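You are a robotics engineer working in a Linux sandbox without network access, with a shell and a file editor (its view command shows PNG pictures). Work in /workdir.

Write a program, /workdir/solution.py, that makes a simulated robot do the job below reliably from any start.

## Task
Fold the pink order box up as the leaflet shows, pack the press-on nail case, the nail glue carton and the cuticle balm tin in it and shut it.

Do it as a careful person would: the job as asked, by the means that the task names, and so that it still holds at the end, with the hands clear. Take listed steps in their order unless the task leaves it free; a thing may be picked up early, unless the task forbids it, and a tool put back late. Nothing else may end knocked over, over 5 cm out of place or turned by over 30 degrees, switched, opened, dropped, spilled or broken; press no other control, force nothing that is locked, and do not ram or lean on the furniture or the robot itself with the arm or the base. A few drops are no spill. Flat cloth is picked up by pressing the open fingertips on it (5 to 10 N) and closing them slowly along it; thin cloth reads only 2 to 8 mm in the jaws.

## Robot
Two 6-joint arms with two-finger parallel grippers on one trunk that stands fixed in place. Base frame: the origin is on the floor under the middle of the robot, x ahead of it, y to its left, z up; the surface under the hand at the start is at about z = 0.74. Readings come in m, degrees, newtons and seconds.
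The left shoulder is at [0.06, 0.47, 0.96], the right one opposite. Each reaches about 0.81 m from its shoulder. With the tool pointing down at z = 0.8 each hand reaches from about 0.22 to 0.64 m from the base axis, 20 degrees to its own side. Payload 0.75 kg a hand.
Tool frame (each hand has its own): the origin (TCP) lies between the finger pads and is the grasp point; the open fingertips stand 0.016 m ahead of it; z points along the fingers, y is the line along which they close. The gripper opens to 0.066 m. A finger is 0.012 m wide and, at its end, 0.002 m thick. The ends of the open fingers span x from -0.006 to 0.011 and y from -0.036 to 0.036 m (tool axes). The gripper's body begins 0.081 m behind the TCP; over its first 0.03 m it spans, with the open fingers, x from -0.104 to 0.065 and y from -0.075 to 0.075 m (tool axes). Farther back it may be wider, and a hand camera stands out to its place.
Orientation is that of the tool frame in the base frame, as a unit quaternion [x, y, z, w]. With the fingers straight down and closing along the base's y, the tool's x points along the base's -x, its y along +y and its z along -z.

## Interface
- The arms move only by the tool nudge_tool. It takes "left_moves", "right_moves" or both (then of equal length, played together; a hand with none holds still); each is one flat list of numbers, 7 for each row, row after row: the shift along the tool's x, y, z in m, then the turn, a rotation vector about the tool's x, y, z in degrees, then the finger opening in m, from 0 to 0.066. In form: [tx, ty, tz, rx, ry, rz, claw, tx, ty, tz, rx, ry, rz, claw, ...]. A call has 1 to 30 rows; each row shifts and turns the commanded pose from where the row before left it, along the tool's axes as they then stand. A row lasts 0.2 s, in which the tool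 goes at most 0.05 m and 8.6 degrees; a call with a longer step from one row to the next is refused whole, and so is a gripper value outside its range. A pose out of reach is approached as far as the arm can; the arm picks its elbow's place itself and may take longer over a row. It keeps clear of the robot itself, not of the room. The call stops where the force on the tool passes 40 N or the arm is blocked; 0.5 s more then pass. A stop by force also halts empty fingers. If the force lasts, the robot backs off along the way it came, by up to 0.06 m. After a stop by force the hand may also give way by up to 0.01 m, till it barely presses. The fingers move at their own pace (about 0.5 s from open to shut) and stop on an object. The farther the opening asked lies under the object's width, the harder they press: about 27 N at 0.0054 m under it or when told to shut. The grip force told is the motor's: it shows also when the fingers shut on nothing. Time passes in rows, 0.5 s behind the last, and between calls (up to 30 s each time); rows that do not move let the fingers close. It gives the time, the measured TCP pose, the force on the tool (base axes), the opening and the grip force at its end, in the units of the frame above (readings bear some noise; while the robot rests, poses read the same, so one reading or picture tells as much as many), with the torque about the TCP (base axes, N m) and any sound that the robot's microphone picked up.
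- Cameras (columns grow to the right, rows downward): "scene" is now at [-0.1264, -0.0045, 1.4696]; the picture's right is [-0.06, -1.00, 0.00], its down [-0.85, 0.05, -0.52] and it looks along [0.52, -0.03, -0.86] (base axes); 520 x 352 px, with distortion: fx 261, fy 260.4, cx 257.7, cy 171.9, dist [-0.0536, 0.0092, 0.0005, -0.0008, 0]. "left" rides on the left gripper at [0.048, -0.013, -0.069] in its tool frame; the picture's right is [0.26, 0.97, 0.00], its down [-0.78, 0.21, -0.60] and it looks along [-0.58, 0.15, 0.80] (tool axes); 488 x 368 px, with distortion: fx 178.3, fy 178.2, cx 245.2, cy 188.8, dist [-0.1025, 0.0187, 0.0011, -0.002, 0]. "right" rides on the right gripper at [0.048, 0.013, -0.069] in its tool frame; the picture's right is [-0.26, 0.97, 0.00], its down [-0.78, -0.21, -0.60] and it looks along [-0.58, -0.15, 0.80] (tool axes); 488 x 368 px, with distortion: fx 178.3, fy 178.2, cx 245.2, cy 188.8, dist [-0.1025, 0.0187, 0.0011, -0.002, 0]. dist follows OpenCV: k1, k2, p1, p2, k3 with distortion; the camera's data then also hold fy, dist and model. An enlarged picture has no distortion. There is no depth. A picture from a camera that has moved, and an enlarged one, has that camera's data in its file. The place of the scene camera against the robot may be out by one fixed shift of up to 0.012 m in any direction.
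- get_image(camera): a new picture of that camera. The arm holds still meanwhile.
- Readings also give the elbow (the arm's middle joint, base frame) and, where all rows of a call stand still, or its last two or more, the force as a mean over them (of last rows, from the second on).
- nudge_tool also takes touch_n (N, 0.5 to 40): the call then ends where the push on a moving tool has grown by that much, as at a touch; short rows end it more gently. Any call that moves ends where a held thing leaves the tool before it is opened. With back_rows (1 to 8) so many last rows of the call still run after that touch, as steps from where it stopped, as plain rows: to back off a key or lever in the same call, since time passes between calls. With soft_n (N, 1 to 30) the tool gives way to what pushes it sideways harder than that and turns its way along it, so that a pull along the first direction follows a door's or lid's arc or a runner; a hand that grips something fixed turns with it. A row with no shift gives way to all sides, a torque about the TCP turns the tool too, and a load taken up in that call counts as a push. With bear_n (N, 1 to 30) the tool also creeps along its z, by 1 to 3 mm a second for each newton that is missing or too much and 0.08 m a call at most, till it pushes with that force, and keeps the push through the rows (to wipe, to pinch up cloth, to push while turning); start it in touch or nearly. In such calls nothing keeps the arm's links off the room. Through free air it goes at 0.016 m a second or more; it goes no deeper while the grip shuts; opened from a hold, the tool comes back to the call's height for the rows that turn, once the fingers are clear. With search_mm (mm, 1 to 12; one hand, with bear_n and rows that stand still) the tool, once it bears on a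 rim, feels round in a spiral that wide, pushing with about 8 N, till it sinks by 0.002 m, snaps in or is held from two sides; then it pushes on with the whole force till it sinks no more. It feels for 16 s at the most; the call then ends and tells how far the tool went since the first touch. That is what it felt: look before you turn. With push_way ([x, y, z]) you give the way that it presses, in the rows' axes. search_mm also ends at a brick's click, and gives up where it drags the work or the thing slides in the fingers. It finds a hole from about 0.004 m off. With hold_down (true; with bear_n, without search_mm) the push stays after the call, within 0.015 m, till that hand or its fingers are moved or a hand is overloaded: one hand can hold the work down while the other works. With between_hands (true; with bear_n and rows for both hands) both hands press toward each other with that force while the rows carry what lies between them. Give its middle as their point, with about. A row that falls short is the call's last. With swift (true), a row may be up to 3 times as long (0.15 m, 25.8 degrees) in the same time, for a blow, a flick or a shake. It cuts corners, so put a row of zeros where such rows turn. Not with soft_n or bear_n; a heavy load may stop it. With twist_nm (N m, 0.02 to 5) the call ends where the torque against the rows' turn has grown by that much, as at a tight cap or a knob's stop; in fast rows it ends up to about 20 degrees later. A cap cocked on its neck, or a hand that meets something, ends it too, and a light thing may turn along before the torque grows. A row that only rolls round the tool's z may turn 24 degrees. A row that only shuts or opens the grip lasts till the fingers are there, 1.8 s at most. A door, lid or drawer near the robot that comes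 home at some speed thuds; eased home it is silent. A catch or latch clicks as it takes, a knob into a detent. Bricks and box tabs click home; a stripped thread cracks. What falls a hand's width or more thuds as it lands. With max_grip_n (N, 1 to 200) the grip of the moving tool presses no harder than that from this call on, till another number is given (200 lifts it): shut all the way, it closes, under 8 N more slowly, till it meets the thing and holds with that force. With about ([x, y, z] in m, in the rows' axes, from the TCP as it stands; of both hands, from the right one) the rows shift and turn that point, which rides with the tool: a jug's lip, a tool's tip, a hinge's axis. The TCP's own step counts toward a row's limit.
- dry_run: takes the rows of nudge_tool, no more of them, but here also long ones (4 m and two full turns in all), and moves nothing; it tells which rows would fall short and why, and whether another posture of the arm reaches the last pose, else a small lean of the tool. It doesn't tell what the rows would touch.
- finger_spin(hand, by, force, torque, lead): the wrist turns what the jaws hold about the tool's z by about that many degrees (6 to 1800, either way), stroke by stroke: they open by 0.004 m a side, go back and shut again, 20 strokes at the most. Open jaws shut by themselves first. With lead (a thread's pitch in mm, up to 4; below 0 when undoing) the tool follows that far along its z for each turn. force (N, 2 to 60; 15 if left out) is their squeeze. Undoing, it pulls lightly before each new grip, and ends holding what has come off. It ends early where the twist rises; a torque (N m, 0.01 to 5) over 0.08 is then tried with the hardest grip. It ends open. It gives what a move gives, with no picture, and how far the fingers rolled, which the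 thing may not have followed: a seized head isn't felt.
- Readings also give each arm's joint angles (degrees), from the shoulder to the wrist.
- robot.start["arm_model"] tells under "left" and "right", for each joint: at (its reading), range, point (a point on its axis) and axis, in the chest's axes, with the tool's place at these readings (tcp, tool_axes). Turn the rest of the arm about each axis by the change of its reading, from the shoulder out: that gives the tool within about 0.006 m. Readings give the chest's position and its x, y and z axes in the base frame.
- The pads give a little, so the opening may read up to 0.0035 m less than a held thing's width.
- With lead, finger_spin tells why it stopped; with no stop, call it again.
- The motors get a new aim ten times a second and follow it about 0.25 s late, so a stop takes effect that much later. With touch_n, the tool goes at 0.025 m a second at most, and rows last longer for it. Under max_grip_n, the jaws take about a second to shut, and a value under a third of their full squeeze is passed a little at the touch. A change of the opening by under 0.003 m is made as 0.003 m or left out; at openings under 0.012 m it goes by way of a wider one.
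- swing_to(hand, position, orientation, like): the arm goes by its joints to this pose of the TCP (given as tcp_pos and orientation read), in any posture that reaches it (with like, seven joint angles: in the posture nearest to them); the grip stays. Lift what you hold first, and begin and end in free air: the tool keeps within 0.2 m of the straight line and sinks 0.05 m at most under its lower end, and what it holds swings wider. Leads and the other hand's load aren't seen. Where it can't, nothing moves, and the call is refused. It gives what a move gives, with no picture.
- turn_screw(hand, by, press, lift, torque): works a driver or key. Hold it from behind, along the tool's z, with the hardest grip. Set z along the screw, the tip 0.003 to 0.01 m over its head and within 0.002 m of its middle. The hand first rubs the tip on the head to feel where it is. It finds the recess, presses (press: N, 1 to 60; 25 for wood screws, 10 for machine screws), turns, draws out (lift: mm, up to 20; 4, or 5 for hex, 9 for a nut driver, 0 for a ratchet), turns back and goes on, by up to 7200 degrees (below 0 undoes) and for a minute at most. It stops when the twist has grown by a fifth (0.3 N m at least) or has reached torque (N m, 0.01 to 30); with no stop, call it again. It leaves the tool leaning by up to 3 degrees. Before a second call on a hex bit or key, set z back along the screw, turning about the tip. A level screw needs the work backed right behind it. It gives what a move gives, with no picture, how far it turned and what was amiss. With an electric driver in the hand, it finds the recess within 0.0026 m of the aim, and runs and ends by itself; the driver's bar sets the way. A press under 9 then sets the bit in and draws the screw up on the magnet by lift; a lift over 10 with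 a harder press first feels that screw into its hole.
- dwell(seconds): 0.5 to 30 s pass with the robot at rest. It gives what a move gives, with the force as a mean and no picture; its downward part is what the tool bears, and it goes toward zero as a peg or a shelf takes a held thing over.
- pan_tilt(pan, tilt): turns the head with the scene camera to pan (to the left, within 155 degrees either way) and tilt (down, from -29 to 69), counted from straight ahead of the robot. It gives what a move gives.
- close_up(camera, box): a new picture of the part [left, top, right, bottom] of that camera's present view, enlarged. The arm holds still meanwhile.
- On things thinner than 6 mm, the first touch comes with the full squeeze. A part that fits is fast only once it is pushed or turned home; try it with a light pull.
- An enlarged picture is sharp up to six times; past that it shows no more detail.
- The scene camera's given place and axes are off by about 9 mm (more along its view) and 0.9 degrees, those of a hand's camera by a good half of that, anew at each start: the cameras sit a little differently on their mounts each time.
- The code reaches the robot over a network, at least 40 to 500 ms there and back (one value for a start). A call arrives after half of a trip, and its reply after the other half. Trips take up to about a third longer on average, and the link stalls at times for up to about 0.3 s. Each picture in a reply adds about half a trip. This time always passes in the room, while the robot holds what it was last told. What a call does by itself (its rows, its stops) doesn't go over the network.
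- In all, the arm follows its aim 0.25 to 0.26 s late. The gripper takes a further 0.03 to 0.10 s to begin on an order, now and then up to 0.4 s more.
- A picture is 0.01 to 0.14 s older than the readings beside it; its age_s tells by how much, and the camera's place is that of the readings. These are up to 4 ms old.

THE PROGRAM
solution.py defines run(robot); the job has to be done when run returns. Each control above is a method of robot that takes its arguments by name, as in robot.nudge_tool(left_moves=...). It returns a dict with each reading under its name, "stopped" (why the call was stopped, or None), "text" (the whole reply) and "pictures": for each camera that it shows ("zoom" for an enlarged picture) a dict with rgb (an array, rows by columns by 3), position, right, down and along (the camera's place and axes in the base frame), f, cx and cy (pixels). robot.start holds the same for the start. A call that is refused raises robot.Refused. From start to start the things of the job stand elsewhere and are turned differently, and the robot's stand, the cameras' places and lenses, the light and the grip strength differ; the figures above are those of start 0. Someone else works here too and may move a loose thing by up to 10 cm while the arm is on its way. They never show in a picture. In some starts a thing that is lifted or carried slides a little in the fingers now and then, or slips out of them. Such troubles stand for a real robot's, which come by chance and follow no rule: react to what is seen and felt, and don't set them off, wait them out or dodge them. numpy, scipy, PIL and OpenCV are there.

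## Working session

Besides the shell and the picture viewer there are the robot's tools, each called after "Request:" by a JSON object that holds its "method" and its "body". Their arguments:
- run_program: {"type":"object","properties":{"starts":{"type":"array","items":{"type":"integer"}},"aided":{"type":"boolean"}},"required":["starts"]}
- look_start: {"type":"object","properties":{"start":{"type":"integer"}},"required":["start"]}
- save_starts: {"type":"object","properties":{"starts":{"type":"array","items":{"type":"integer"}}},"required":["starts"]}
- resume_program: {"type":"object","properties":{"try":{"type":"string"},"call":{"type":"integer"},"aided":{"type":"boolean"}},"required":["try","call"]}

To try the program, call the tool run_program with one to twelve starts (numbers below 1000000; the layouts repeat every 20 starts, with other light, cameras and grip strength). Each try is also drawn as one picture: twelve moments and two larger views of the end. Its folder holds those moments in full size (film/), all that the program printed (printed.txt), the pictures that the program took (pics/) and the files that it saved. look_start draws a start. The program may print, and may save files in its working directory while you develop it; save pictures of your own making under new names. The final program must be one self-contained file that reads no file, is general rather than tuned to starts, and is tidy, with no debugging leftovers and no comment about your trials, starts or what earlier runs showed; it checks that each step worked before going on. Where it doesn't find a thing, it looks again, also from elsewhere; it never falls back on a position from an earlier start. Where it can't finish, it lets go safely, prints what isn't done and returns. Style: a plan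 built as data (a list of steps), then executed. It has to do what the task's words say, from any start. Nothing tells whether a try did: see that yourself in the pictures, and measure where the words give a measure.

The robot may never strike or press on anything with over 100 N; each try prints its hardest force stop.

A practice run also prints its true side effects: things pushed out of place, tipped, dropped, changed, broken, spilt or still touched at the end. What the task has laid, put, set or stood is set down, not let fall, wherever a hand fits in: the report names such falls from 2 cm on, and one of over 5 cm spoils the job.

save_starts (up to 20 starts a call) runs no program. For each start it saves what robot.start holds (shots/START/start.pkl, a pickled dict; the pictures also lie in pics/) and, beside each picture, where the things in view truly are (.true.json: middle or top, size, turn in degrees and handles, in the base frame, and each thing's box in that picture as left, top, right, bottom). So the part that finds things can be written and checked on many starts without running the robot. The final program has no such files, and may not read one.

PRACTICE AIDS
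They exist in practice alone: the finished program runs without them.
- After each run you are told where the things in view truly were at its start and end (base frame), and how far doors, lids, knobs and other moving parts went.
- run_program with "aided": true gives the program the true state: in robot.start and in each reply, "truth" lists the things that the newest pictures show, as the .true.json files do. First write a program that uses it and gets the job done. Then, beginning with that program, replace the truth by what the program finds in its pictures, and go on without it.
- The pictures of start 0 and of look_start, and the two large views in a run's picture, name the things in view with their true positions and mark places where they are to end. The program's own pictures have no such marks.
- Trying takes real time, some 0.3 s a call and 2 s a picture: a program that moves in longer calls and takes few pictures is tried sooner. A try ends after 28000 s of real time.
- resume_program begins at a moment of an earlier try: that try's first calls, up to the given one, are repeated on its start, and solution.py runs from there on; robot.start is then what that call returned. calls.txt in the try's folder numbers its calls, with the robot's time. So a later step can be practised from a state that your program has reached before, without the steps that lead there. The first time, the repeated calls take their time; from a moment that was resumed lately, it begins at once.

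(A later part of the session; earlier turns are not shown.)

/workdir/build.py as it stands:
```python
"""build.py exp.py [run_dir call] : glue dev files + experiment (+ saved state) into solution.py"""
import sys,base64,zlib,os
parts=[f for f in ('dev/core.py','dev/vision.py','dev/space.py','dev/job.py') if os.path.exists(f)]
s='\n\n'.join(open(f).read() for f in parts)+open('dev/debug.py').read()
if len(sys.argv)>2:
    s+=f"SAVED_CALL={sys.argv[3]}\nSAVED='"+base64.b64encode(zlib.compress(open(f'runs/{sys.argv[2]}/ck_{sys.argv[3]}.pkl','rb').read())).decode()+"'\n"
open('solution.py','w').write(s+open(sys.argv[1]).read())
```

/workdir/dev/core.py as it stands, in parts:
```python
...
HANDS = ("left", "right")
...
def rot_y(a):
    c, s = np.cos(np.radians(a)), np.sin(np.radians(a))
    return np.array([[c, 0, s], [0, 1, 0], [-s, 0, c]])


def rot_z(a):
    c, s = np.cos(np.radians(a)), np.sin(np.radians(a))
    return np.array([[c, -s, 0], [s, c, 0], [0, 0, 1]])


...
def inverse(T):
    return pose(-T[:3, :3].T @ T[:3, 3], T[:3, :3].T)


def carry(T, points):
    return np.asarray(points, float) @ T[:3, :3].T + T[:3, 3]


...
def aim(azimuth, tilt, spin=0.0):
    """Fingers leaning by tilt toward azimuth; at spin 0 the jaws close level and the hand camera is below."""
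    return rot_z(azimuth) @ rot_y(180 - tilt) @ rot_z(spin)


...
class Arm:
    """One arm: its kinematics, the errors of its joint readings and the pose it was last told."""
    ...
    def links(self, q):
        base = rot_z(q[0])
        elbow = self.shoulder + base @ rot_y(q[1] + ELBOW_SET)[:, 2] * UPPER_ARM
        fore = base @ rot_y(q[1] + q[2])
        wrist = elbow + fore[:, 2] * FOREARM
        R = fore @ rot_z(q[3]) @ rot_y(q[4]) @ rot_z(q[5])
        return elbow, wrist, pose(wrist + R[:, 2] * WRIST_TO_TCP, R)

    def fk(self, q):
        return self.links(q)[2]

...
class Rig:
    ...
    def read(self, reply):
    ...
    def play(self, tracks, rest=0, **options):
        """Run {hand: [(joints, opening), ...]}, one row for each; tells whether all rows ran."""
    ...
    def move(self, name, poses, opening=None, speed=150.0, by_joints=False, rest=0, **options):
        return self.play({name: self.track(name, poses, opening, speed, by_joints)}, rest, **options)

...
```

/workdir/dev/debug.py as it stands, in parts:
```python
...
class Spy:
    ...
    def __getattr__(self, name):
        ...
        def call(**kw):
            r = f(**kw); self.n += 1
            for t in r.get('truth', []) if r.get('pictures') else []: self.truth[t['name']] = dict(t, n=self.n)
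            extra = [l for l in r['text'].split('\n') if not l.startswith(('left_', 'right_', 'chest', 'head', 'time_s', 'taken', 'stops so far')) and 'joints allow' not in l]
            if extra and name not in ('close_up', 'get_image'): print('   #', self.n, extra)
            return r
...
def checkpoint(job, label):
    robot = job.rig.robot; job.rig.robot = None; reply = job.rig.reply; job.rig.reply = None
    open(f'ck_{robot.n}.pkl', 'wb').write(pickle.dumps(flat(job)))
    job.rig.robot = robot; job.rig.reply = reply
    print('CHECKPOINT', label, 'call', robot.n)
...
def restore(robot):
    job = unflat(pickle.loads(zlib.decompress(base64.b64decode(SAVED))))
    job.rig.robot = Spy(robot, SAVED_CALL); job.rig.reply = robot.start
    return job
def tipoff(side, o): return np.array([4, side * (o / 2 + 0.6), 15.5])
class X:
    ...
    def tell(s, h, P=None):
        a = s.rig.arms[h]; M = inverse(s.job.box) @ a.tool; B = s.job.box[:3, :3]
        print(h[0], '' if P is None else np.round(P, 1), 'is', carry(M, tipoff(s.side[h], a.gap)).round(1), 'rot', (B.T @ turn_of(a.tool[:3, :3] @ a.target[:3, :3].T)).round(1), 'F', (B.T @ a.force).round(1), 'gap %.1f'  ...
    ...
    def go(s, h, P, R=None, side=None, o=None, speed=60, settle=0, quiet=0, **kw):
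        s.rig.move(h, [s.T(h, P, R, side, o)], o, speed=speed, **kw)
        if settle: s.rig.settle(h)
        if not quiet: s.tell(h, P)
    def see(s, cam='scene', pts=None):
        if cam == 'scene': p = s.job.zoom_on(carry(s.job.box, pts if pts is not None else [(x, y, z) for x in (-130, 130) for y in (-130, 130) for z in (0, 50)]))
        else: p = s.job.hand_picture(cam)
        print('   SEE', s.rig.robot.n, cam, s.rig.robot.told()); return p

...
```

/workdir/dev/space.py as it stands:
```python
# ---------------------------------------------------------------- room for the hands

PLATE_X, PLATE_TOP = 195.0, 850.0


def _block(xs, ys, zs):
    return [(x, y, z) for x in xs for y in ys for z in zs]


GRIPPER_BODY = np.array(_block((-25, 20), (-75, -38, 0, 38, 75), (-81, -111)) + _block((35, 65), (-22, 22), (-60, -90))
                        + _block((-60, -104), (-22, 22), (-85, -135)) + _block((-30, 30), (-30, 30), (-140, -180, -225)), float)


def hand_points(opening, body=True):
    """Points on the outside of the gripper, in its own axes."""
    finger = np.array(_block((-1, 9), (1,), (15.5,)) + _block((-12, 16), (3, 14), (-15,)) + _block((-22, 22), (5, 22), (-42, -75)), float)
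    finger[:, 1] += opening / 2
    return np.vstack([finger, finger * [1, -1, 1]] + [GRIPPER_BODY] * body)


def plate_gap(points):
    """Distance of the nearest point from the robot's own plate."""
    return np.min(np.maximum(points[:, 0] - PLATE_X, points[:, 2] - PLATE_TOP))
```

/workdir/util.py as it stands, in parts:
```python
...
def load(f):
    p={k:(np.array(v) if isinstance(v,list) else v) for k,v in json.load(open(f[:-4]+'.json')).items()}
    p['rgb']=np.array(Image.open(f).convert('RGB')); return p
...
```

Request:
{"method": "run_program", "body": {"starts": [5,13]}}

```text
start 5: the program ran to its end; ended at 203 s after 82 calls; force stops 0; side effects: none; picture: runs/017_start5/film.png
truly, at the start (base frame, m): pink order box middle [0.327, -0.139, 0.741], turned -146.0 degrees; press-on nail case middle [0.509, -0.004, 0.756], turned -132.0 degrees; pink order box inside top [0.328, -0.14, 0.743], turned -146.0 degrees; nail glue carton middle [0.45, 0.05, 0.756], turned -132.0 degrees; cuticle balm tin middle [0.394, 0.1, 0.756], turned -132.0 degrees; pink order box left front ear middle [0.362, -0.003, 0.741], turned to -0.0 degrees (shut 90.0, open 0.0); order board middle [0.45, 0.05, 0.744], turned -132.0 degrees; pink order box back wall middle [0.378, -0.214, 0.741], turned to -0.0 degrees (shut 90.0, open 0.0); pink order box right side middle [0.24, -0.198, 0.741], turned to -0.0 degrees (shut 90.0, open 0.0); pink order box front wall middle [0.276, -0.064, 0.741], turned to -0.0 degrees (shut 90.0, open 0.0); pink order box inner wall middle [0.246, -0.02, 0.741], turned to 0.0 degrees (shut 90.0, open 0.0); pink order box left side middle [0.414, -0.08, 0.741], turned to -0.0 degrees (shut 90.0, open 0.0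); pink order box wall top middle [0.261, -0.042, 0.741], turned to -0.0 degrees (shut 90.0, open 0.0); pink order box right back ear middle [0.29, -0.272, 0.741], turned to 0.0 degrees (shut 90.0, open 0.0); pink order box right front ear middle [0.188, -0.121, 0.741], turned to -0.0 degrees (shut 90.0, open 0.0); pink order box left back ear middle [0.464, -0.154, 0.741], turned to 0.0 degrees (shut 90.0, open 0.0)
truly, at the end (base frame, m): pink order box middle [0.327, -0.139, 0.741], turned -146.0 degrees; press-on nail case middle [0.509, -0.004, 0.756], turned -132.0 degrees; pink order box inside top [0.328, -0.14, 0.743], turned -146.0 degrees; nail glue carton middle [0.45, 0.05, 0.756], turned -132.0 degrees; cuticle balm tin middle [0.394, 0.1, 0.756], turned -132.0 degrees; order box leaflet middle [0.623, -0.416, 0.873], turned -135.0 degrees; pink order box lid flap middle [0.471, -0.35, 0.741], turned to 0.0 degrees (shut 90.0, open 0.0); pink order box right lid wing middle [0.349, -0.339, 0.741], turned to 0.0 degrees (shut 90.0, open 0.0); pink order box lid middle [0.425, -0.284, 0.741], turned to -0.0 degrees (shut 90.0, open 0.0); order board middle [0.45, 0.05, 0.744], turned -132.0 degrees; pink order box left lid wing middle [0.505, -0.233, 0.741], turned to 0.0 degrees (shut 90.0, open 0.0)
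truly, parts that move: pink order box left front ear turns from 90 (shut) to 0 (open) degrees: -0 at the start, -0 to -0 on the way, -0 at the end; pink order box back wall turns from 90 (shut) to 0 (open) degrees: -0 at the start, -0 to -0 on the way, -0 at the end; pink order box right side turns from 90 (shut) to 0 (open) degrees: -0 at the start, -0 to -0 on the way, -0 at the end; pink order box front wall turns from 90 (shut) to 0 (open) degrees: -0 at the start, -0 to -0 on the way, -0 at the end; pink order box inner wall turns from 90 (shut) to 0 (open) degrees: 0 at the start, 0 to 0 on the way, 0 at the end; pink order box left side turns from 90 (shut) to 0 (open) degrees: -0 at the start, -0 to -0 on the way, -0 at the end; pink order box wall top turns from 90 (shut) to 0 (open) degrees: -0 at the start, -0 to -0 on the way, -0 at the end; pink order box right back ear turns from 90 (shut) to 0 (open) degrees: 0 at the start, 0 to 0 on the way, 0 at the end
   # 45 ['the left wrist leant on something, up to 36 N', 'stopped in row 29 (left hand): the arm was blocked (hand on something outside); the commanded pose is now the measured one']
   # 46 ['the left wrist leant on something, up to 6 N']

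start 13: the program ran to its end; ended at 192 s after 82 calls; force stops 0; side effects: none; picture: runs/017_start13/film.png
truly, at the start (base frame, m): pink order box middle [0.325, -0.153, 0.741], turned -168.0 degrees; press-on nail case middle [0.505, -0.002, 0.756], turned -143.0 degrees; pink order box inside top [0.326, -0.155, 0.743], turned -168.0 degrees; nail glue carton middle [0.458, 0.062, 0.756], turned -143.0 degrees; cuticle balm tin middle [0.413, 0.122, 0.756], turned -143.0 degrees; order board middle [0.458, 0.062, 0.744], turned -143.0 degrees; pink order box inner wall middle [0.296, -0.013, 0.741], turned to 0.0 degrees (shut 90.0, open 0.0); pink order box wall top middle [0.301, -0.039, 0.741], turned to -0.0 degrees (shut 90.0, open 0.0); pink order box left front ear middle [0.409, -0.041, 0.741], turned to -0.0 degrees (shut 90.0, open 0.0); pink order box front wall middle [0.307, -0.065, 0.741], turned to -0.0 degrees (shut 90.0, open 0.0); pink order box back wall middle [0.344, -0.241, 0.741], turned to -0.0 degrees (shut 90.0, open 0.0); pink order box right side middle [0.223, -0.175, 0.741], turned to -0.0 degrees (shut 90.0, open 0.0); pink order box right back ear middle [0.241, -0.263, 0.741], turned to 0.0 degrees (shut 90.0, open 0.0); pink order box right front ear middle [0.204, -0.085, 0.741], turned to -0.0 degrees (shut 90.0, open 0.0); pink order box left side middle [0.428, -0.131, 0.741], turned to -0.0 degrees (shut 90.0, open 0.0); pink order box left back ear middle [0.447, -0.219, 0.741], turned to 0.0 degrees (shut 90.0, open 0.0)
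truly, at the end (base frame, m): pink order box middle [0.325, -0.153, 0.741], turned -168.0 degrees; press-on nail case middle [0.505, -0.002, 0.756], turned -143.0 degrees; pink order box inside top [0.326, -0.155, 0.743], turned -168.0 degrees; nail glue carton middle [0.458, 0.062, 0.756], turned -143.0 degrees; cuticle balm tin middle [0.413, 0.122, 0.756], turned -143.0 degrees; order box leaflet middle [0.618, -0.45, 0.873], turned -148.0 degrees; pink order box lid flap middle [0.378, -0.403, 0.741], turned to 0.0 degrees (shut 90.0, open 0.0); pink order box left lid wing middle [0.455, -0.308, 0.741], turned to 0.0 degrees (shut 90.0, open 0.0); order board middle [0.458, 0.062, 0.744], turned -143.0 degrees; pink order box lid middle [0.362, -0.325, 0.741], turned to -0.0 degrees (shut 90.0, open 0.0); pink order box right lid wing middle [0.27, -0.347, 0.741], turned to 0.0 degrees (shut 90.0, open 0.0)
truly, parts that move: pink order box inner wall turns from 90 (shut) to 0 (open) degrees: 0 at the start, 0 to 0 on the way, 0 at the end; pink order box wall top turns from 90 (shut) to 0 (open) degrees: -0 at the start, -0 to -0 on the way, -0 at the end; pink order box left front ear turns from 90 (shut) to 0 (open) degrees: -0 at the start, -0 to -0 on the way, -0 at the end; pink order box front wall turns from 90 (shut) to 0 (open) degrees: -0 at the start, -0 to -0 on the way, -0 at the end; pink order box back wall turns from 90 (shut) to 0 (open) degrees: -0 at the start, -0 to -0 on the way, -0 at the end; pink order box right side turns from 90 (shut) to 0 (open) degrees: -0 at the start, -0 to -0 on the way, -0 at the end; pink order box right back ear turns from 90 (shut) to 0 (open) degrees: 0 at the start, 0 to 0 on the way, 0 at the end; pink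 order box right front ear turns from 90 (shut) to 0 (open) degrees: -0 at the start, -0 to -0 on the way, -0 at the end
g, up to 41 N', 'hardest press of base, trunk or arm so far: 36 N', 'stopped in row 29 (left hand): the arm was blocked (hand on something outside); the commanded pose is now the measured one']
   # 46 ['the left wrist leant on something, up to 17 N', 'hardest press of base, trunk or arm so far: 36 N']
   # 47 ['hardest press of base, trunk or arm so far: 36 N']
   # 48 ['hardest press of base, trunk or arm so far: 36 N']
   # 49 ['hardest press of base, trunk or arm so far: 36 N']
   # 50 ['hardest press of base, trunk or arm so far: 36 N']
   # 51 ['hardest press of base, trunk or arm so far: 36 N']
   # 52 ['hardest press of base, trunk or arm so far: 36 N']
   # 53 ['hardest press of base, trunk or arm so far: 36 N']
   # 54 ['hardest press of base, trunk or arm so far: 36 N']
   # 55 ['hardest press of base, trunk or arm so far: 36 N']
   # 56 ['hardest press of base, trunk or arm so far: 36 N']
   # 57 ['hardest press of base, trunk or arm so far: 36 N']
   # 58 ['hardest press of base, trunk or arm so far: 36 N']
   # 59 ['hardest press of base, trunk or arm so far: 36 N']
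   # 60 ['hardest press of base, trunk or arm so far: 36 N']
   # 61 ['hardest press of base, trunk or arm so far: 36 N']
   # 62 ['hardest press of base, trunk or arm so far: 36 N']
   # 63 ['hardest press of base, trunk or arm so far: 36 N']
   # 64 ['hardest press of base, trunk or arm so far: 36 N']
   # 65 ['hardest press of base, trunk or arm so far: 36 N']
   # 66 ['hardest press of base, trunk or arm so far: 36 N']
   # 67 ['hardest press of base, trunk or arm so far: 36 N']
   # 68 ['hardest press of base, trunk or arm so far: 36 N']
   # 69 ['hardest press of base, trunk or arm so far: 36 N']
   # 70 ['hardest press of base, trunk or arm so far: 36 N']
   # 71 ['hardest press of base, trunk or arm so far: 36 N']
   # 72 ['hardest press of base, trunk or arm so far: 36 N']
   # 73 ['hardest press of base, trunk or arm so far: 36 N']
   # 74 ['hardest press of base, trunk or arm so far: 36 N']
   # 75 ['hardest press of base, trunk or arm so far: 36 N']
   # 76 ['hardest press of base, trunk or arm so far: 36 N']
   # 77 ['hardest press of base, trunk or arm so far: 36 N']
   # 78 ['hardest press of base, trunk or arm so far: 36 N']
   # 79 ['hardest press of base, trunk or arm so far: 36 N']
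   # 80 ['hardest press of base, trunk or arm so far: 36 N']
   # 81 ['hardest press of base, trunk or arm so far: 36 N']
   # 82 ['hardest press of base, trunk or arm so far: 36 N']
```

```bash
cd /workdir && sed -i "s/'taken', 'stops so far'/'taken', 'stops so far', 'hardest press'/" dev/debug.py && cat > an5.py <<'EOF'
import pickle
exec(open('dev/core.py').read()); np.set_printoptions(precision=2,suppress=True,linewidth=170)
def feats(a,q):
    e,w,T=a.links(q); s=a.shoulder; u=rot_z(q[0])[:,0]
    c=carry(T,[[-12,0,-110]])[0]
    return (e-s)@u/300,(w-e)@u/300,(c-w)@u/90, c,w
for st in (5,13):
  log=pickle.load(open(f'runs/017_start{st}/log.pkl','rb'))
  for h in HANDS:
    a=Arm(h); rows=[]
    for k in range(1,len(log)):
        kind,d=log[k]; c,q,tau,_=d[h]; c0,q0,tau0,_=log[k-1][1][h]
        if kind=='dwell' and h=='right' and st==5: print('dwell',q-q0)
        if kind in('bad','dwell') or log[k-1][0]=='bad': continue
        rows.append((kind,c,q,tau,np.sign(c-c0),q-q0))
    print(st,h)
    for j in range(6):
        A=[];b=[];t=[]
        for kind,c,q,tau,s,dq in rows:
            if abs(dq[j])<0.15 or np.sign(dq[j])!=s[j]: continue
            f1,f2,f3,cm,w=feats(a,q)
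            fore=rot_z(q[0])@rot_y(q[1]+q[2]); ax=[None,None,None,fore[:,2],(fore@rot_z(q[3]))[:,1],a.fk(q)[:3,2]]
            g=[0,f1+0.55*f2+0.1*f3,f2+0.2*f3][j] if j<3 else np.cross(cm-w,[0,0,-1])@ax[j]/90
            A.append([1,g,s[j],s[j]*abs(g)]); b.append(c[j]-q[j]); t.append(tau[j])
        A,b,t=map(np.array,(A,b,t))
        x=np.linalg.lstsq(A,b,rcond=None)[0]; y=np.linalg.lstsq(A,t,rcond=None)[0]
        x0=np.linalg.lstsq(A[:,[0,2]],b,rcond=None)[0]
        print('  j',j+1,'n',len(b),'g %.2f..%.2f'%(A[:,1].min(),A[:,1].max()),'dq:',x,'rms %.3f'%(A@x-b).std(),'const only',x0,'%.3f'%(A[:,[0,2]]@x0-b).std(),' tau:',y,'%.2f'%(A@y-t).std())
EOF
python3 an5.py
```

```text
5 left
  j 1 n 65 g 0.00..0.00 dq: [-0.14  0.    0.1   0.  ] rms 0.111 const only [-0.14  0.1 ] 0.111  tau: [-0.03  0.   -0.09  0.  ] 0.43
  j 2 n 51 g 0.81..1.44 dq: [-0.84  0.19  0.09  0.51] rms 0.391 const only [-0.61  0.68] 0.403  tau: [-0.15  0.3  -0.52  0.02] 0.83
  j 3 n 50 g 0.77..0.96 dq: [-0.38  0.01  0.93 -0.66] rms 0.289 const only [-0.36  0.35] 0.291  tau: [ 2.92 -3.5   0.57 -2.75] 0.99
  j 4 n 56 g -0.32..0.57 dq: [-0.24 -0.48  0.09  0.49] rms 0.349 const only [-0.21  0.18] 0.369  tau: [ 0.    0.04  0.01 -0.54] 0.15
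  j 5 n 53 g -0.62..0.56 dq: [ 0.09 -0.09  0.16  0.02] rms 0.191 const only [0.09 0.18] 0.193  tau: [-0.34  0.69 -0.12  0.81] 1.31
  j 6 n 63 g -0.07..0.03 dq: [ 0.13 -4.5   0.04  1.66] rms 0.330 const only [0.21 0.09] 0.363  tau: [ 0.02  0.17 -0.03  0.21] 0.04
dwell [-0.07 -0.01 -0.08  0.08 -0.03 -0.17]
dwell [ 0.01 -0.06  0.09  0.   -0.03 -0.01]
dwell [ 0.01  0.01 -0.09 -0.03 -0.03  0.01]
5 right
  j 1 n 64 g 0.00..0.00 dq: [-0.06  0.    0.1   0.  ] rms 0.165 const only [-0.06  0.1 ] 0.165  tau: [-0.01  0.   -0.01  0.  ] 0.47
  j 2 n 50 g 0.53..1.24 dq: [ 0.15 -0.95  0.34  0.28] rms 0.310 const only [-0.61  0.53] 0.346  tau: [-0.26  0.7  -0.68  0.32] 0.76
  j 3 n 50 g 0.90..1.10 dq: [-1.86  1.56  0.51 -0.09] rms 0.276 const only [-0.28  0.42] 0.285  tau: [ 0.08 -0.17  0.82 -2.63] 0.70
  j 4 n 60 g -0.62..0.58 dq: [ 0.14 -0.29  0.19 -0.08] rms 0.194 const only [0.16 0.19] 0.220  tau: [ 0.04  0.08 -0.03 -0.05] 0.25
  j 5 n 59 g -0.40..0.52 dq: [ 0.07 -0.11  0.06  0.38] rms 0.151 const only [0.06 0.14] 0.158  tau: [-0.3  -0.11  0.21 -0.04] 1.14
  j 6 n 61 g -0.05..0.10 dq: [-0.07 -0.33  0.13  0.41] rms 0.204 const only [-0.07  0.14] 0.205  tau: [-0.    0.01 -0.02  0.15] 0.03
13 left
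  j 1 n 64 g 0.00..0.00 dq: [-0.14  0.    0.12  0.  ] rms 0.158 const only [-0.14  0.12] 0.158  tau: [-0.06  0.   -0.08  0.  ] 0.41
  j 2 n 51 g 0.81..1.44 dq: [-1.5   0.77  0.44  0.16] rms 0.400 const only [-0.6   0.64] 0.426  tau: [-0.67  0.86 -1.15  0.54] 0.71
  j 3 n 52 g 0.77..0.96 dq: [ 0.88 -1.72  0.2   0.21] rms 0.320 const only [-0.63  0.41] 0.328  tau: [-1.04  1.06  3.52 -5.87] 0.92
  j 4 n 60 g -0.32..0.57 dq: [-0.33 -0.7   0.09  0.21] rms 0.357 const only [-0.3   0.14] 0.387  tau: [-0.01  0.03 -0.05 -0.15] 0.15
  j 5 n 56 g -0.62..0.56 dq: [ 0.45 -0.82  0.12  0.14] rms 0.380 const only [0.48 0.26] 0.449  tau: [-0.27  0.47 -0.13  1.16] 1.21
  j 6 n 56 g -0.07..0.03 dq: [-0.02 -0.91  0.05  1.19] rms 0.261 const only [0.   0.09] 0.264  tau: [-0.01  0.06 -0.01  0.18] 0.04
13 right
  j 1 n 61 g 0.00..0.00 dq: [-0.04  0.    0.09  0.  ] rms 0.157 const only [-0.04  0.09] 0.157  tau: [-0.05  0.   -0.03  0.  ] 0.46
  j 2 n 52 g 0.53..1.24 dq: [ 0.04 -0.79  0.34  0.26] rms 0.366 const only [-0.59  0.53] 0.386  tau: [-0.38  0.86 -0.79  0.49] 0.62
  j 3 n 50 g 0.90..1.10 dq: [-0.42  0.17  0.4  -0.11] rms 0.257 const only [-0.25  0.29] 0.257  tau: [-2.4   2.36 -3.15  1.74] 0.84
  j 4 n 58 g -0.62..0.57 dq: [ 0.1  -0.42  0.12  0.19] rms 0.191 const only [0.11 0.2 ] 0.247  tau: [ 0.01  0.11 -0.01 -0.08] 0.20
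  j 5 n 63 g -0.40..0.52 dq: [0.08 0.04 0.11 0.1 ] rms 0.194 const only [0.08 0.13] 0.194  tau: [-0.34  0.59  0.5  -1.24] 0.96
  j 6 n 62 g -0.05..0.10 dq: [-0.02 -1.43  0.15  0.44] rms 0.231 const only [-0.04  0.17] 0.237  tau: [-0.01 -0.01 -0.01  0.13] 0.03
```

```bash
cd /workdir && cat > an6.py <<'EOF'
import pickle
exec(open('dev/core.py').read()); np.set_printoptions(precision=2,suppress=True,linewidth=190)
log=pickle.load(open(f'runs/017_start5/log.pkl','rb')); h='right'; a=Arm(h)
for k in range(1,50):
    kind,d=log[k]; c,q,tau,ja=d[h]; c0,q0,tau0,_=log[k-1][1][h]
    if kind=='dwell': continue
    print('%4s'%kind,''.join('+' if v>0 else '-' for v in c-c0),c-q,(a.fk(q)[:3,3]-a.fk(c)[:3,3]).round(1), (q.round(0) if kind=='big' else ''))
EOF
python3 an6.py
```

```text
 2.5 +-+--+ [ 0.14 -1.52  0.02 -0.26 -0.14  0.07] [  2.4   0.2 -10.8] 
 2.5 -+-+++ [-0.11 -0.36 -0.77 -0.04  0.04  0.1 ] [-1.6  0.8 -6.6] 
 0.5 ---+++ [-0.13 -0.92 -0.52  0.04 -0.23  0.11] [-0.6  0.7 -9.2] 
 0.5 ++++++ [ 0.17 -0.42 -0.05  0.06  0.32  0.15] [ 1.6 -1.2 -3. ] 
 big --++-- [-0.04 -1.27 -0.09  0.39 -0.03 -0.15] [ 1.3 -1.1 -9. ] [  -8.    1.   97.   29.   84. -117.]
 2.5 --+++- [ 0.   -1.34  0.16  0.42  0.14 -0.33] [ 3.  -1.8 -7.9] 
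 2.5 --+-++ [-0.24 -1.21  0.02  0.14  0.41  0.26] [ 3.2  0.2 -6.9] 
 0.5 ---++- [-0.14 -1.36 -0.5   0.45  0.08  0.  ] [  0.4  -0.7 -10.6] 
 0.5 +---+- [ 0.23 -1.25 -0.81 -0.04  0.23 -0.01] [  0.4  -1.2 -10.8] 
 big ++--++ [ 0.13 -0.44 -0.67  0.02  0.1   0.02] [-1.2 -0.8 -6.2] [ -8.  16.  74.  14. 102.  42.]
 2.5 +---++ [ 0.35 -1.68 -0.96 -0.28  0.21  0.3 ] [  1.2  -1.6 -15.9] 
 2.5 +-+++- [ 0.18 -1.43 -0.21  0.38  0.39 -0.13] [  3.8  -2.5 -10.8] 
 0.5 --+++- [-0.12 -1.73  0.23  0.34  0.13 -0.35] [  4.7  -0.6 -10.5] 
 0.5 -+--+- [ 0.07 -1.19 -0.35 -0.23  0.08  0.12] [ 1.9  0.2 -9.1] 
 big +-+--+ [ 0.14 -1.28  0.04 -0.29 -0.2   0.32] [ 1.5 -0.1 -8.6] [  5. -12. 111. -29.  59.  94.]
 2.5 ---++- [-0.11 -1.19 -1.05  0.08  0.3  -0.26] [  0.2   0.7 -14.1] 
 2.5 ++-+++ [ 0.2  -0.1  -1.23  0.16  0.44  0.26] [-2.5 -1.7 -8. ] 
 0.5 -++--+ [ 0.24 -0.22 -0.72 -0.52  0.02  0.6 ] [-2.2 -0.2 -6.8] 
 0.5 +++--- [ 0.4  -0.3  -0.1  -0.48 -0.21  0.05] [-0.9 -1.4 -3.4] 
 big ++-++- [ 0.1  -0.63 -0.54  0.29 -0.04 -0.27] [-0.4 -1.9 -8.2] [   9.   28.   54.   -1.   98. -100.]
 2.5 ++--+- [ 0.19 -0.34 -1.02 -0.13  0.32 -0.2 ] [-1.  -1.4 -8.1] 
 2.5 +++++- [ 0.06 -0.47 -0.11  0.29  0.2  -0.01] [ 1.1 -1.3 -4.5] 
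 0.5 -+--+- [-0.09 -0.4  -0.49 -0.13  0.2  -0.11] [-0.8  1.  -5.7] 
 0.5 --+-+- [-0.05 -0.78 -0.38 -0.04  0.66 -0.14] [ 1.5  0.9 -8.6] 
 big --+-++ [-0.01 -1.6  -0.04 -0.15  0.34  0.05] [  3.2   0.4 -10.5] [  3.  17.  82. -33. 112. -50.]
 2.5 ------ [-0.1  -1.57 -1.14 -0.11  0.02 -0.12] [ -0.2   0.9 -14.2] 
 2.5 -----+ [-0.06 -1.51 -1.11 -0.24  0.11 -0.02] [  1.2   0.9 -14.8] 
 0.5 -++--+ [-0.05 -0.95 -0.6  -0.45  0.06  0.41] [ 1.   1.4 -9.6] 
 0.5 -+---+ [-0.16 -0.47 -0.96 -0.29  0.03  0.15] [-0.9  1.8 -7.7] 
 big --++-+ [-0.04 -1.44 -0.1   0.26 -0.07  0.38] [  1.6  -0.8 -10.6] [-7. -0. 94. 14. 78.  7.]
 2.5 --+--+ [-0.2  -1.51 -0.01  0.22 -0.15  0.08] [  1.9   0.4 -10.4] 
 2.5 -+++-+ [ 0.09 -0.28 -0.14  0.04 -0.08  0.54] [-0.6 -0.6 -2.7] 
 0.5 -++-+- [-0.02 -0.26 -0.13 -0.28  0.42  0.05] [ 1.4  0.6 -2. ] 
 0.5 +++-+- [ 0.26 -0.28 -0.09 -0.08  0.26 -0.04] [ 0.7 -1.7 -2.2] 
 bad -+-+++ [0. 0. 0. 0. 0. 0.] [0. 0. 0.] 
 2.5 ++---+ [ 0.12  0.28 -0.37 -0.07 -0.32  0.33] [-2.6  0.5  0.4] 
 2.5 +---+- [ 0.18 -0.67 -0.77 -0.06  0.43 -0.14] [ 0.5 -1.1 -7.9] 
 0.5 -+++-- [-0.07 -0.14 -0.25  0.21 -0.1  -0.25] [-1.   0.2 -2.4] 
 0.5 +++++- [ 0.11  0.29  0.3   0.34  0.19 -0.22] [ 0.5 -1.9  2.5] 
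 big +-++-- [-0.09 -0.51  0.22  0.57  0.13 -0.51] [ 1.6 -0.8 -3.8] [ 1.  6. 95. 44. 72.  7.]
 2.5 ---+-+ [-0.23 -0.91 -0.42  0.74  0.    0.01] [ -0.    0.1 -11.1] 
 2.5 +---+- [-0.03 -0.9  -0.53  0.34  0.21 -0.32] [  1.7  -0.7 -10.6] 
 0.5 --+-++ [-0.31 -0.96  0.07  0.42  0.19  0.02] [ 2.7  1.1 -7.4] 
 0.5 +++--+ [ 0.   -0.43  0.06  0.18  0.21 -0.07] [ 1.9 -0.6 -3. ] 
 big -+--++ [-0.24  0.32 -0.09  0.1   0.13  0.28] [-0.4  1.2  1.4] [-13.   1.  92.  16.  90. 109.]
 2.5 --++-+ [-0.26 -0.7   0.41  0.31 -0.12  0.01] [ 2.   0.  -2.5] 
```

```bash
cd /workdir
sed -i 's/^JOINT_LAG = .*/JOINT_LAG = np.array([0.12, 0.55, 0.42, 0.2, 0.17, 0.13])/; s/^JOINT_SAG = .*/JOINT_SAG = np.array([0.0, 0.9, 0.45, 0.0, 0.0, 0.0])/' dev/core.py
cat > e.py <<'EOF'
def run(robot):
    job=restore(robot); x=X(job); a=job.rig.arms['right']; h='right'
    s=90
    side=x.side[h]=-1 if aim(180,20,s)[2,1]>0 else 1
    job.rig.play({h:[(a.goal,48)]},rest=6,max_grip_n=4); x.tell(h); x.see(h)
    g=a.gap
    job.rig.move(h,[x.T(h,[-67-(66-g)/2,0,-12],aim(180,-2.5,s),side,g)],speed=30,rest=2); x.tell(h); x.see(h)
    for f in (6,8,10,12):
        job.rig.play({h:[(a.goal,48)]},rest=6,max_grip_n=f); print(f,job.rig.reply['right_grasp_force']); x.tell(h); x.see(h)
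    checkpoint(job,'squeezed')
    for t in (0,4,8,12,16,22,29):
        job.rig.move(h,[x.T(h,[-67-(66-g)/2,0,-12],aim(180,t,s),side,g)],speed=30,rest=1)
        x.tell(h); x.see(h)
    x.see()
    checkpoint(job,'rolled')
    job.rig.robot.dwell(seconds=10); x.see(h)
    job.rig.move(h,[x.T(h,[-67-(66-g)/2,0,1],aim(180,t,s),side,g)],speed=30,rest=1)
    job.rig.play({h:[(a.goal,66)]},rest=3); x.see(h)
    x.go(h,[-66,0,40]); x.see(h); job.rig.robot.dwell(seconds=10); x.see(h)
EOF
python3 build.py e.py 012_start5 64
```

```text
(no output)
```

Request:
{"method": "resume_program", "body": {"try": "012_start5", "call": 64, "aided": true}}

```text
start 5: the program ran to its end; ended at 191 s after 36 calls; force stops 0; side effects: none; picture: runs/018_start5/film.png
truly, at the start (base frame, m): pink order box middle [0.327, -0.139, 0.741], turned -146.0 degrees; press-on nail case middle [0.509, -0.004, 0.756], turned -132.0 degrees; pink order box inside top [0.328, -0.14, 0.743], turned -146.0 degrees; nail glue carton middle [0.45, 0.05, 0.756], turned -132.0 degrees; cuticle balm tin middle [0.394, 0.1, 0.756], turned -132.0 degrees; pink order box left front ear middle [0.362, -0.003, 0.741], turned to -0.0 degrees (shut 90.0, open 0.0); order board middle [0.45, 0.05, 0.744], turned -132.0 degrees; pink order box back wall middle [0.378, -0.214, 0.741], turned to -0.0 degrees (shut 90.0, open 0.0); pink order box right side middle [0.24, -0.198, 0.741], turned to -0.0 degrees (shut 90.0, open 0.0); pink order box front wall middle [0.276, -0.064, 0.741], turned to -0.0 degrees (shut 90.0, open 0.0); pink order box inner wall middle [0.246, -0.02, 0.741], turned to 0.0 degrees (shut 90.0, open 0.0); pink order box left side middle [0.414, -0.08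, 0.741], turned to -0.0 degrees (shut 90.0, open 0.0); pink order box wall top middle [0.261, -0.042, 0.741], turned to -0.0 degrees (shut 90.0, open 0.0); pink order box right back ear middle [0.29, -0.272, 0.741], turned to 0.0 degrees (shut 90.0, open 0.0); pink order box right front ear middle [0.188, -0.121, 0.741], turned to -0.0 degrees (shut 90.0, open 0.0); pink order box left back ear middle [0.464, -0.154, 0.741], turned to 0.0 degrees (shut 90.0, open 0.0)
truly, at the end (base frame, m): pink order box middle [0.326, -0.141, 0.742], turned -145.0 degrees; press-on nail case middle [0.509, -0.004, 0.756], turned -132.0 degrees; pink order box inside top [0.327, -0.143, 0.743], turned -145.0 degrees; nail glue carton middle [0.45, 0.05, 0.756], turned -132.0 degrees; cuticle balm tin middle [0.394, 0.1, 0.756], turned -132.0 degrees; pink order box left side middle [0.411, -0.08, 0.742], turned to 0.1 degrees (shut 90.0, open 0.0); pink order box left back ear middle [0.463, -0.153, 0.742], turned to 0.0 degrees (shut 90.0, open 0.0); pink order box left front ear middle [0.358, -0.005, 0.742], turned to 0.0 degrees (shut 90.0, open 0.0); pink order box back wall middle [0.378, -0.215, 0.742], turned to -0.0 degrees (shut 90.0, open 0.0); pink order box front wall middle [0.273, -0.068, 0.742], turned to 0.0 degrees (shut 90.0, open 0.0); pink order box wall top middle [0.258, -0.046, 0.742], turned to -0.0 degrees (shut 90.0, open 0.0); order board middle [0.45, 0.05, 0.744], turned -132.0 degrees; pink order box inner wall middle [0.242, -0.024, 0.742], turned to -0.0 degrees (shut 90.0, open 0.0); pink order box left lid wing middle [0.506, -0.232, 0.742], turned to 0.0 degrees (shut 90.0, open 0.0); pink order box right side middle [0.24, -0.202, 0.742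], turned to 0.0 degrees (shut 90.0, open 0.0); pink order box lid middle [0.427, -0.284, 0.742], turned to 0.0 degrees (shut 90.0, open 0.0)
truly, parts that move: pink order box left front ear turns from 90 (shut) to 0 (open) degrees: -0 at the start, -0 to -0 on the way, 0 at the end; pink order box back wall turns from 90 (shut) to 0 (open) degrees: -0 at the start, -0 to -0 on the way, -0 at the end; pink order box right side turns from 90 (shut) to 0 (open) degrees: -0 at the start, -0 to -0 on the way, 0 at the end; pink order box front wall turns from 90 (shut) to 0 (open) degrees: -0 at the start, -0 to -0 on the way, 0 at the end; pink order box inner wall turns from 90 (shut) to 0 (open) degrees: 0 at the start, 0 to 0 on the way, -0 at the end; pink order box left side turns from 90 (shut) to 0 (open) degrees: -0 at the start, -0 to 13.8 on the way, 0.1 at the end; pink order box wall top turns from 90 (shut) to 0 (open) degrees: -0 at the start, -0 to -0 on the way, -0 at the end; pink order box right back ear turns from 90 (shut) to 0 (open) degrees: 0 at the start, 0 to 0 on the way, 0 at the end
r  is [-71.1  -1.6   3.8] rot [-0.4 -0.1  0.1] F [0.4 0.6 8.2] gap 59.6
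   SEE 66 right box [0.329, -0.137, 0.741] -146.0 tilt 0
r  is [-73.6  -1.9   3.5] rot [-0.5  0.6  0.2] F [10.5  2.8 24.3] gap 59.6
   SEE 68 right box [0.33, -0.136, 0.741] -146.0 tilt 0
6 5.0
r  is [-74.1  -2.1   3.5] rot [-0.5  0.7  0.2] F [10.9  2.1 22.4] gap 59.6
   SEE 70 right box [0.331, -0.135, 0.741] -146.0 tilt 0
8 5.2
r  is [-74.4  -2.3   3.6] rot [-0.6  0.8  0.2] F [10.   2.5 21.1] gap 59.3
   SEE 72 right box [0.331, -0.135, 0.741] -146.0 tilt 0
10 8.0
r  is [-74.7  -2.4   3.7] rot [-0.6  0.6  0.3] F [15.8  3.8 23.5] gap 59.3
   SEE 74 right box [0.331, -0.135, 0.741] -146.0 tilt 0
12 10.2
r  is [-76.3  -2.7   3.4] rot [-0.5  0.9  0.2] F [ 4.9  1.7 22.5] gap 58.7
   SEE 76 right box [0.332, -0.134, 0.741] -146.0 tilt 0; left side 0.6
CHECKPOINT squeezed call 76
r  is [-76.4  -2.6   3.6] rot [-0.5  1.2  0.3] F [-3.4 -0.5 14.5] gap 58.4
   SEE 78 right box [0.332, -0.134, 0.741] -146.0 tilt 0; left side 4.0
r  is [-76.4  -2.5   3.3] rot [-0.3  0.8  0.3] F [-3.2 -1.2 13.2] gap 58.2
   SEE 80 right box [0.332, -0.134, 0.741] -146.0 tilt 0; left side 8.7
r  is [-76.5  -2.7   3.6] rot [-0.4  1.   0.4] F [-3.3 -1.5 15.2] gap 58.0
   SEE 82 right box [0.332, -0.134, 0.741] -146.0 tilt 0; left side 13.8
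r  is [-80.9  -2.9   3.7] rot [-0.3  0.9  0.3] F [-0.7  0.2 14.3] gap 48.8
   SEE 84 right box [0.333, -0.133, 0.741] -146.0 tilt 0
r  is [-81.   -2.7   3.6] rot [-0.4  1.1  0.2] F [-0.6 -0.8 13.5] gap 48.5
   SEE 86 right box [0.333, -0.133, 0.741] -146.0 tilt 0
r  is [-81.1  -2.6   3.7] rot [-0.1  1.2 -0.1] F [-1.  -0.4 12.1] gap 48.3
   SEE 88 right box [0.333, -0.133, 0.741] -145.0 tilt 0
r  is [-82.1  -2.8   3.9] rot [-0.3  1.4 -0.3] F [-1.3 -2.   9.6] gap 47.8
   SEE 90 right box [0.333, -0.133, 0.741] -146.0 tilt 0
   SEE 91 scene box [0.333, -0.133, 0.741] -146.0 tilt 0
CHECKPOINT rolled call 91
   SEE 93 right box [0.333, -0.133, 0.741] -145.0 tilt 0
   SEE 96 right box [0.326, -0.141, 0.741] -145.0 tilt 0
r [-66   0  40] is [-63.5   0.6  36.9] rot [ 0.1 -0.9 -0.2] F [-4.8 -0.9 -5. ] gap 66.0
   SEE 98 right box [0.326, -0.141, 0.742] -145.0 tilt 0
   SEE 100 right box [0.326, -0.141, 0.742] -145.0 tilt 0
```

```bash
cd /workdir
cat > e.py <<'EOF'
def run(robot):
    job=restore(robot); x=X(job); a=job.rig.arms['right']; h='right'
    s=90
    side=x.side[h]=-1 if aim(180,20,s)[2,1]>0 else 1
    def tb(): x.tell(h); print('      B',carry(inverse(job.box)@a.tool,tipoff(-side,a.gap)).round(1))
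    job.rig.play({h:[(a.goal,48)]},rest=6,max_grip_n=4); tb(); x.see(h)
    g=a.gap
    for t in (-3.5,-4.5,-5.2):
        job.rig.move(h,[x.T(h,[-67-(66-g)/2,0,-10],aim(180,t,s),side,g)],speed=30,rest=2); tb()
    for f in (8,):
        job.rig.play({h:[(a.goal,48)]},rest=6,max_grip_n=f); print(f,job.rig.reply['right_grasp_force']); tb(); x.see(h)
    checkpoint(job,'squeezed')
    for t in (-2,0,4,8,12,16,22,29):
        job.rig.move(h,[x.T(h,[-67-(66-g)/2,0,-12],aim(180,t,s),side,g)],speed=30,rest=1,max_grip_n=10)
        tb(); x.see(h)
    x.see()
    checkpoint(job,'rolled')
    job.rig.robot.dwell(seconds=10); x.see(h)
    job.rig.move(h,[x.T(h,[-67-(66-g)/2,0,1],aim(180,t,s),side,g)],speed=30,rest=1)
    job.rig.play({h:[(a.goal,66)]},rest=3); x.see(h)
    x.go(h,[-66,0,40]); x.see(h); job.rig.robot.dwell(seconds=10); x.see(h)
EOF
python3 build.py e.py 012_start5 64
```

```text
(no output)
```

Request:
{"method": "resume_program", "body": {"try": "012_start5", "call": 64, "aided": true}}

```text
start 5: the program ran to its end; ended at 187 s after 33 calls; force stops 0; side effects: none; picture: runs/019_start5/film.png
truly, at the start (base frame, m): pink order box middle [0.327, -0.139, 0.741], turned -146.0 degrees; press-on nail case middle [0.509, -0.004, 0.756], turned -132.0 degrees; pink order box inside top [0.328, -0.14, 0.743], turned -146.0 degrees; nail glue carton middle [0.45, 0.05, 0.756], turned -132.0 degrees; cuticle balm tin middle [0.394, 0.1, 0.756], turned -132.0 degrees; pink order box left front ear middle [0.362, -0.003, 0.741], turned to -0.0 degrees (shut 90.0, open 0.0); order board middle [0.45, 0.05, 0.744], turned -132.0 degrees; pink order box back wall middle [0.378, -0.214, 0.741], turned to -0.0 degrees (shut 90.0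, open 0.0); pink order box right side middle [0.24, -0.198, 0.741], turned to -0.0 degrees (shut 90.0, open 0.0); pink order box front wall middle [0.276, -0.064, 0.741], turned to -0.0 degrees (shut 90.0, open 0.0); pink order box inner wall middle [0.246, -0.02, 0.741], turned to 0.0 degrees (shut 90.0, open 0.0); pink order box left side middle [0.414, -0.08, 0.741], turned to -0.0 degrees (shut 90.0, open 0.0); pink order box wall top middle [0.261, -0.042, 0.741], turned to -0.0 degrees (shut 90.0, open 0.0); pink order box right back ear middle [0.29, -0.272, 0.741], turned to 0.0 degrees (shut 90.0, open 0.0); pink order box right front ear middle [0.188, -0.121, 0.741], turned to -0.0 degrees (shut 90.0, open 0.0); pink order box left back ear middle [0.464, -0.154, 0.741], turned to 0.0 degrees (shut 90.0, open 0.0)
truly, at the end (base frame, m): pink order box middle [0.32, -0.146, 0.742], turned -145.0 degrees; press-on nail case middle [0.509, -0.004, 0.756], turned -132.0 degrees; pink order box inside top [0.321, -0.147, 0.743], turned -145.0 degrees; nail glue carton middle [0.45, 0.05, 0.756], turned -132.0 degrees; cuticle balm tin middle [0.394, 0.1, 0.756], turned -132.0 degrees; pink order box left side middle [0.406, -0.085, 0.742], turned to 0.1 degrees (shut 90.0, open 0.0); pink order box left back ear middle [0.457, -0.159, 0.742], turned to 0.0 degrees (shut 90.0, open 0.0); pink order box left front ear middle [0.353, -0.01, 0.742], turned to 0.0 degrees (shut 90.0, open 0.0); pink order box back wall middle [0.372, -0.22, 0.742], turned to -0.0 degrees (shut 90.0, open 0.0); pink order box front wall middle [0.268, -0.072, 0.742], turned to 0.0 degrees (shut 90.0, open 0.0); order board middle [0.45, 0.05, 0.744], turned -132.0 degrees; pink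 order box wall top middle [0.253, -0.05, 0.742], turned to -0.0 degrees (shut 90.0, open 0.0); pink order box inner wall middle [0.238, -0.028, 0.742], turned to -0.0 degrees (shut 90.0, open 0.0); pink order box left lid wing middle [0.5, -0.237, 0.742], turned to 0.0 degrees (shut 90.0, open 0.0); pink order box lid middle [0.421, -0.289, 0.742], turned to 0.0 degrees (shut 90.0, open 0.0); pink order box right side middle [0.234, -0.206, 0.742], turned to 0.0 degrees (shut 90.0, open 0.0)
truly, parts that move: pink order box left front ear turns from 90 (shut) to 0 (open) degrees: -0 at the start, -0 to -0 on the way, 0 at the end; pink order box back wall turns from 90 (shut) to 0 (open) degrees: -0 at the start, -0 to -0 on the way, -0 at the end; pink order box right side turns from 90 (shut) to 0 (open) degrees: -0 at the start, -0 to -0 on the way, 0 at the end; pink order box front wall turns from 90 (shut) to 0 (open) degrees: -0 at the start, -0 to -0 on the way, 0 at the end; pink order box inner wall turns from 90 (shut) to 0 (open) degrees: 0 at the start, 0 to 0 on the way, -0 at the end; pink order box left side turns from 90 (shut) to 0 (open) degrees: -0 at the start, -0 to 0.1 on the way, 0.1 at the end; pink order box wall top turns from 90 (shut) to 0 (open) degrees: -0 at the start, -0 to -0 on the way, -0 at the end; pink order box right back ear turns from 90 (shut) to 0 (open) degrees: 0 at the start, 0 to 0 on the way, 0 at the end
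r  is [-71.1  -1.6   3.8] rot [-0.4 -0.1  0.1] F [0.4 0.6 8.2] gap 59.6
      B [-131.9   -1.7    1.1]
   SEE 66 right box [0.329, -0.137, 0.741] -146.0 tilt 0
r  is [-72.4  -1.5   3.5] rot [-0.3  0.6  0. ] F [17.3  4.4 20.9] gap 58.9
      B [-132.5   -1.5    0.5]
r  is [-81.7  -1.7   3.5] rot [-0.6  1.2 -0.1] F [ 9.9  1.9 16.2] gap 49.5
      B [-132.4   -1.6    0.6]
r  is [-83.8  -1.9   3.8] rot [-0.7  1.4 -0.2] F [12.   2.9 16. ] gap 47.4
      B [-132.3   -1.7    0.7]
8 0.0
r  is [-84.   -1.9   3.8] rot [-0.7  1.4 -0.2] F [10.5  2.6 17.8] gap 47.1
      B [-132.2   -1.7    0.7]
   SEE 71 right box [0.329, -0.137, 0.742] -146.0 tilt 0
CHECKPOINT squeezed call 71
r  is [-83.9  -2.1   3.6] rot [-0.7  1.5 -0.3] F [-8.5 -1.4 12.2] gap 48.3
      B [-133.4   -1.8    3.1]
   SEE 73 right box [0.329, -0.137, 0.741] -146.0 tilt 0
r  is [-84.   -1.7   3.6] rot [-0.4  1.3 -0.2] F [-9.1 -1.  11.9] gap 48.1
      B [-133.3   -1.5    4.7]
   SEE 75 right box [0.329, -0.137, 0.741] -146.0 tilt 0
r  is [-83.8  -1.8   3.6] rot [-0.4  1.2 -0.1] F [-7.3 -1.9 11. ] gap 48.1
      B [-132.9   -1.7    8.1]
   SEE 77 right box [0.329, -0.137, 0.741] -146.0 tilt 0
r  is [-84.   -1.6   3.7] rot [-0.4  1.5 -0.1] F [-6.2 -1.9 12.3] gap 47.8
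      B [-132.3   -1.5   11.8]
   SEE 79 right box [0.329, -0.137, 0.741] -146.0 tilt 0
r  is [-83.9  -1.8   3.9] rot [-0.2  1.6 -0. ] F [-5.2 -0.9 11. ] gap 47.8
      B [-131.6   -1.7   15.4]
   SEE 81 right box [0.329, -0.137, 0.741] -146.0 tilt 0
r  is [-83.8  -1.6   3.8] rot [-0.4  1.4 -0.2] F [-6.4 -2.1  8.6] gap 47.6
      B [-130.4   -1.3   18.3]
   SEE 83 right box [0.329, -0.137, 0.741] -146.0 tilt 0
r  is [-83.6  -1.4   3.8] rot [-0.3  1.7 -0.2] F [-4.8 -1.5  8.9] gap 47.6
      B [-128.3   -1.1   23.4]
   SEE 85 right box [0.329, -0.137, 0.741] -146.0 tilt 0
r  is [-83.8  -1.5   4. ] rot [-0.5  1.6 -0.2] F [-3.8 -1.7  7.3] gap 47.4
      B [-125.6   -1.1   28.7]
   SEE 87 right box [0.329, -0.137, 0.741] -146.0 tilt 0
   SEE 88 scene box [0.329, -0.137, 0.741] -146.0 tilt 0
CHECKPOINT rolled call 88
   SEE 90 right box [0.329, -0.137, 0.741] -146.0 tilt 0
   SEE 93 right box [0.321, -0.145, 0.741] -145.0 tilt 0
r [-66   0  40] is [-63.5   0.4  36.3] rot [-0.  -0.9 -0. ] F [-3.9 -0.9 -5.7] gap 66.0
   SEE 95 right box [0.32, -0.146, 0.742] -145.0 tilt 0
   SEE 97 right box [0.32, -0.146, 0.742] -145.0 tilt 0
```

```bash
cd /workdir && cat > e.py <<'EOF'
def run(robot):
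    job=restore(robot); x=X(job); a=job.rig.arms['right']; h='right'
    s=90
    side=x.side[h]=-1 if aim(180,20,s)[2,1]>0 else 1
    def tb(): x.tell(h); print('      B',carry(inverse(job.box)@a.tool,tipoff(-side,a.gap)).round(1),job.rig.reply['right_grasp_force'])
    job.rig.play({h:[(a.goal,48)]},rest=6,max_grip_n=4); g=a.gap
    job.rig.move(h,[x.T(h,[-67-(66-g)/2,0,-12],aim(180,-3.3,s),side,g)],speed=30,rest=2); tb()
    checkpoint(job,'pressed')
    for t,f in ((-3,6),(-1,6),(2,7),(5,8),(8,8),(10,8),(12,8),(14,8),(17,8),(22,8),(29,8)):
        job.rig.move(h,[x.T(h,[-67-(66-g)/2,0,-14],aim(180,t,s),side,g)],speed=30,rest=1,max_grip_n=f)
        tb(); x.see(h)
        if a.gap<51: return
    x.see()
    checkpoint(job,'rolled')
    job.rig.robot.dwell(seconds=10); x.see(h)
    job.rig.move(h,[x.T(h,[-67-(66-g)/2,0,1],aim(180,t,s),side,g)],speed=30,rest=1)
    job.rig.play({h:[(a.goal,66)]},rest=3); x.see(h)
    x.go(h,[-66,0,40]); x.see(h); job.rig.robot.dwell(seconds=10); x.see(h)
EOF
python3 build.py e.py 012_start5 64
```

```text
(no output)
```

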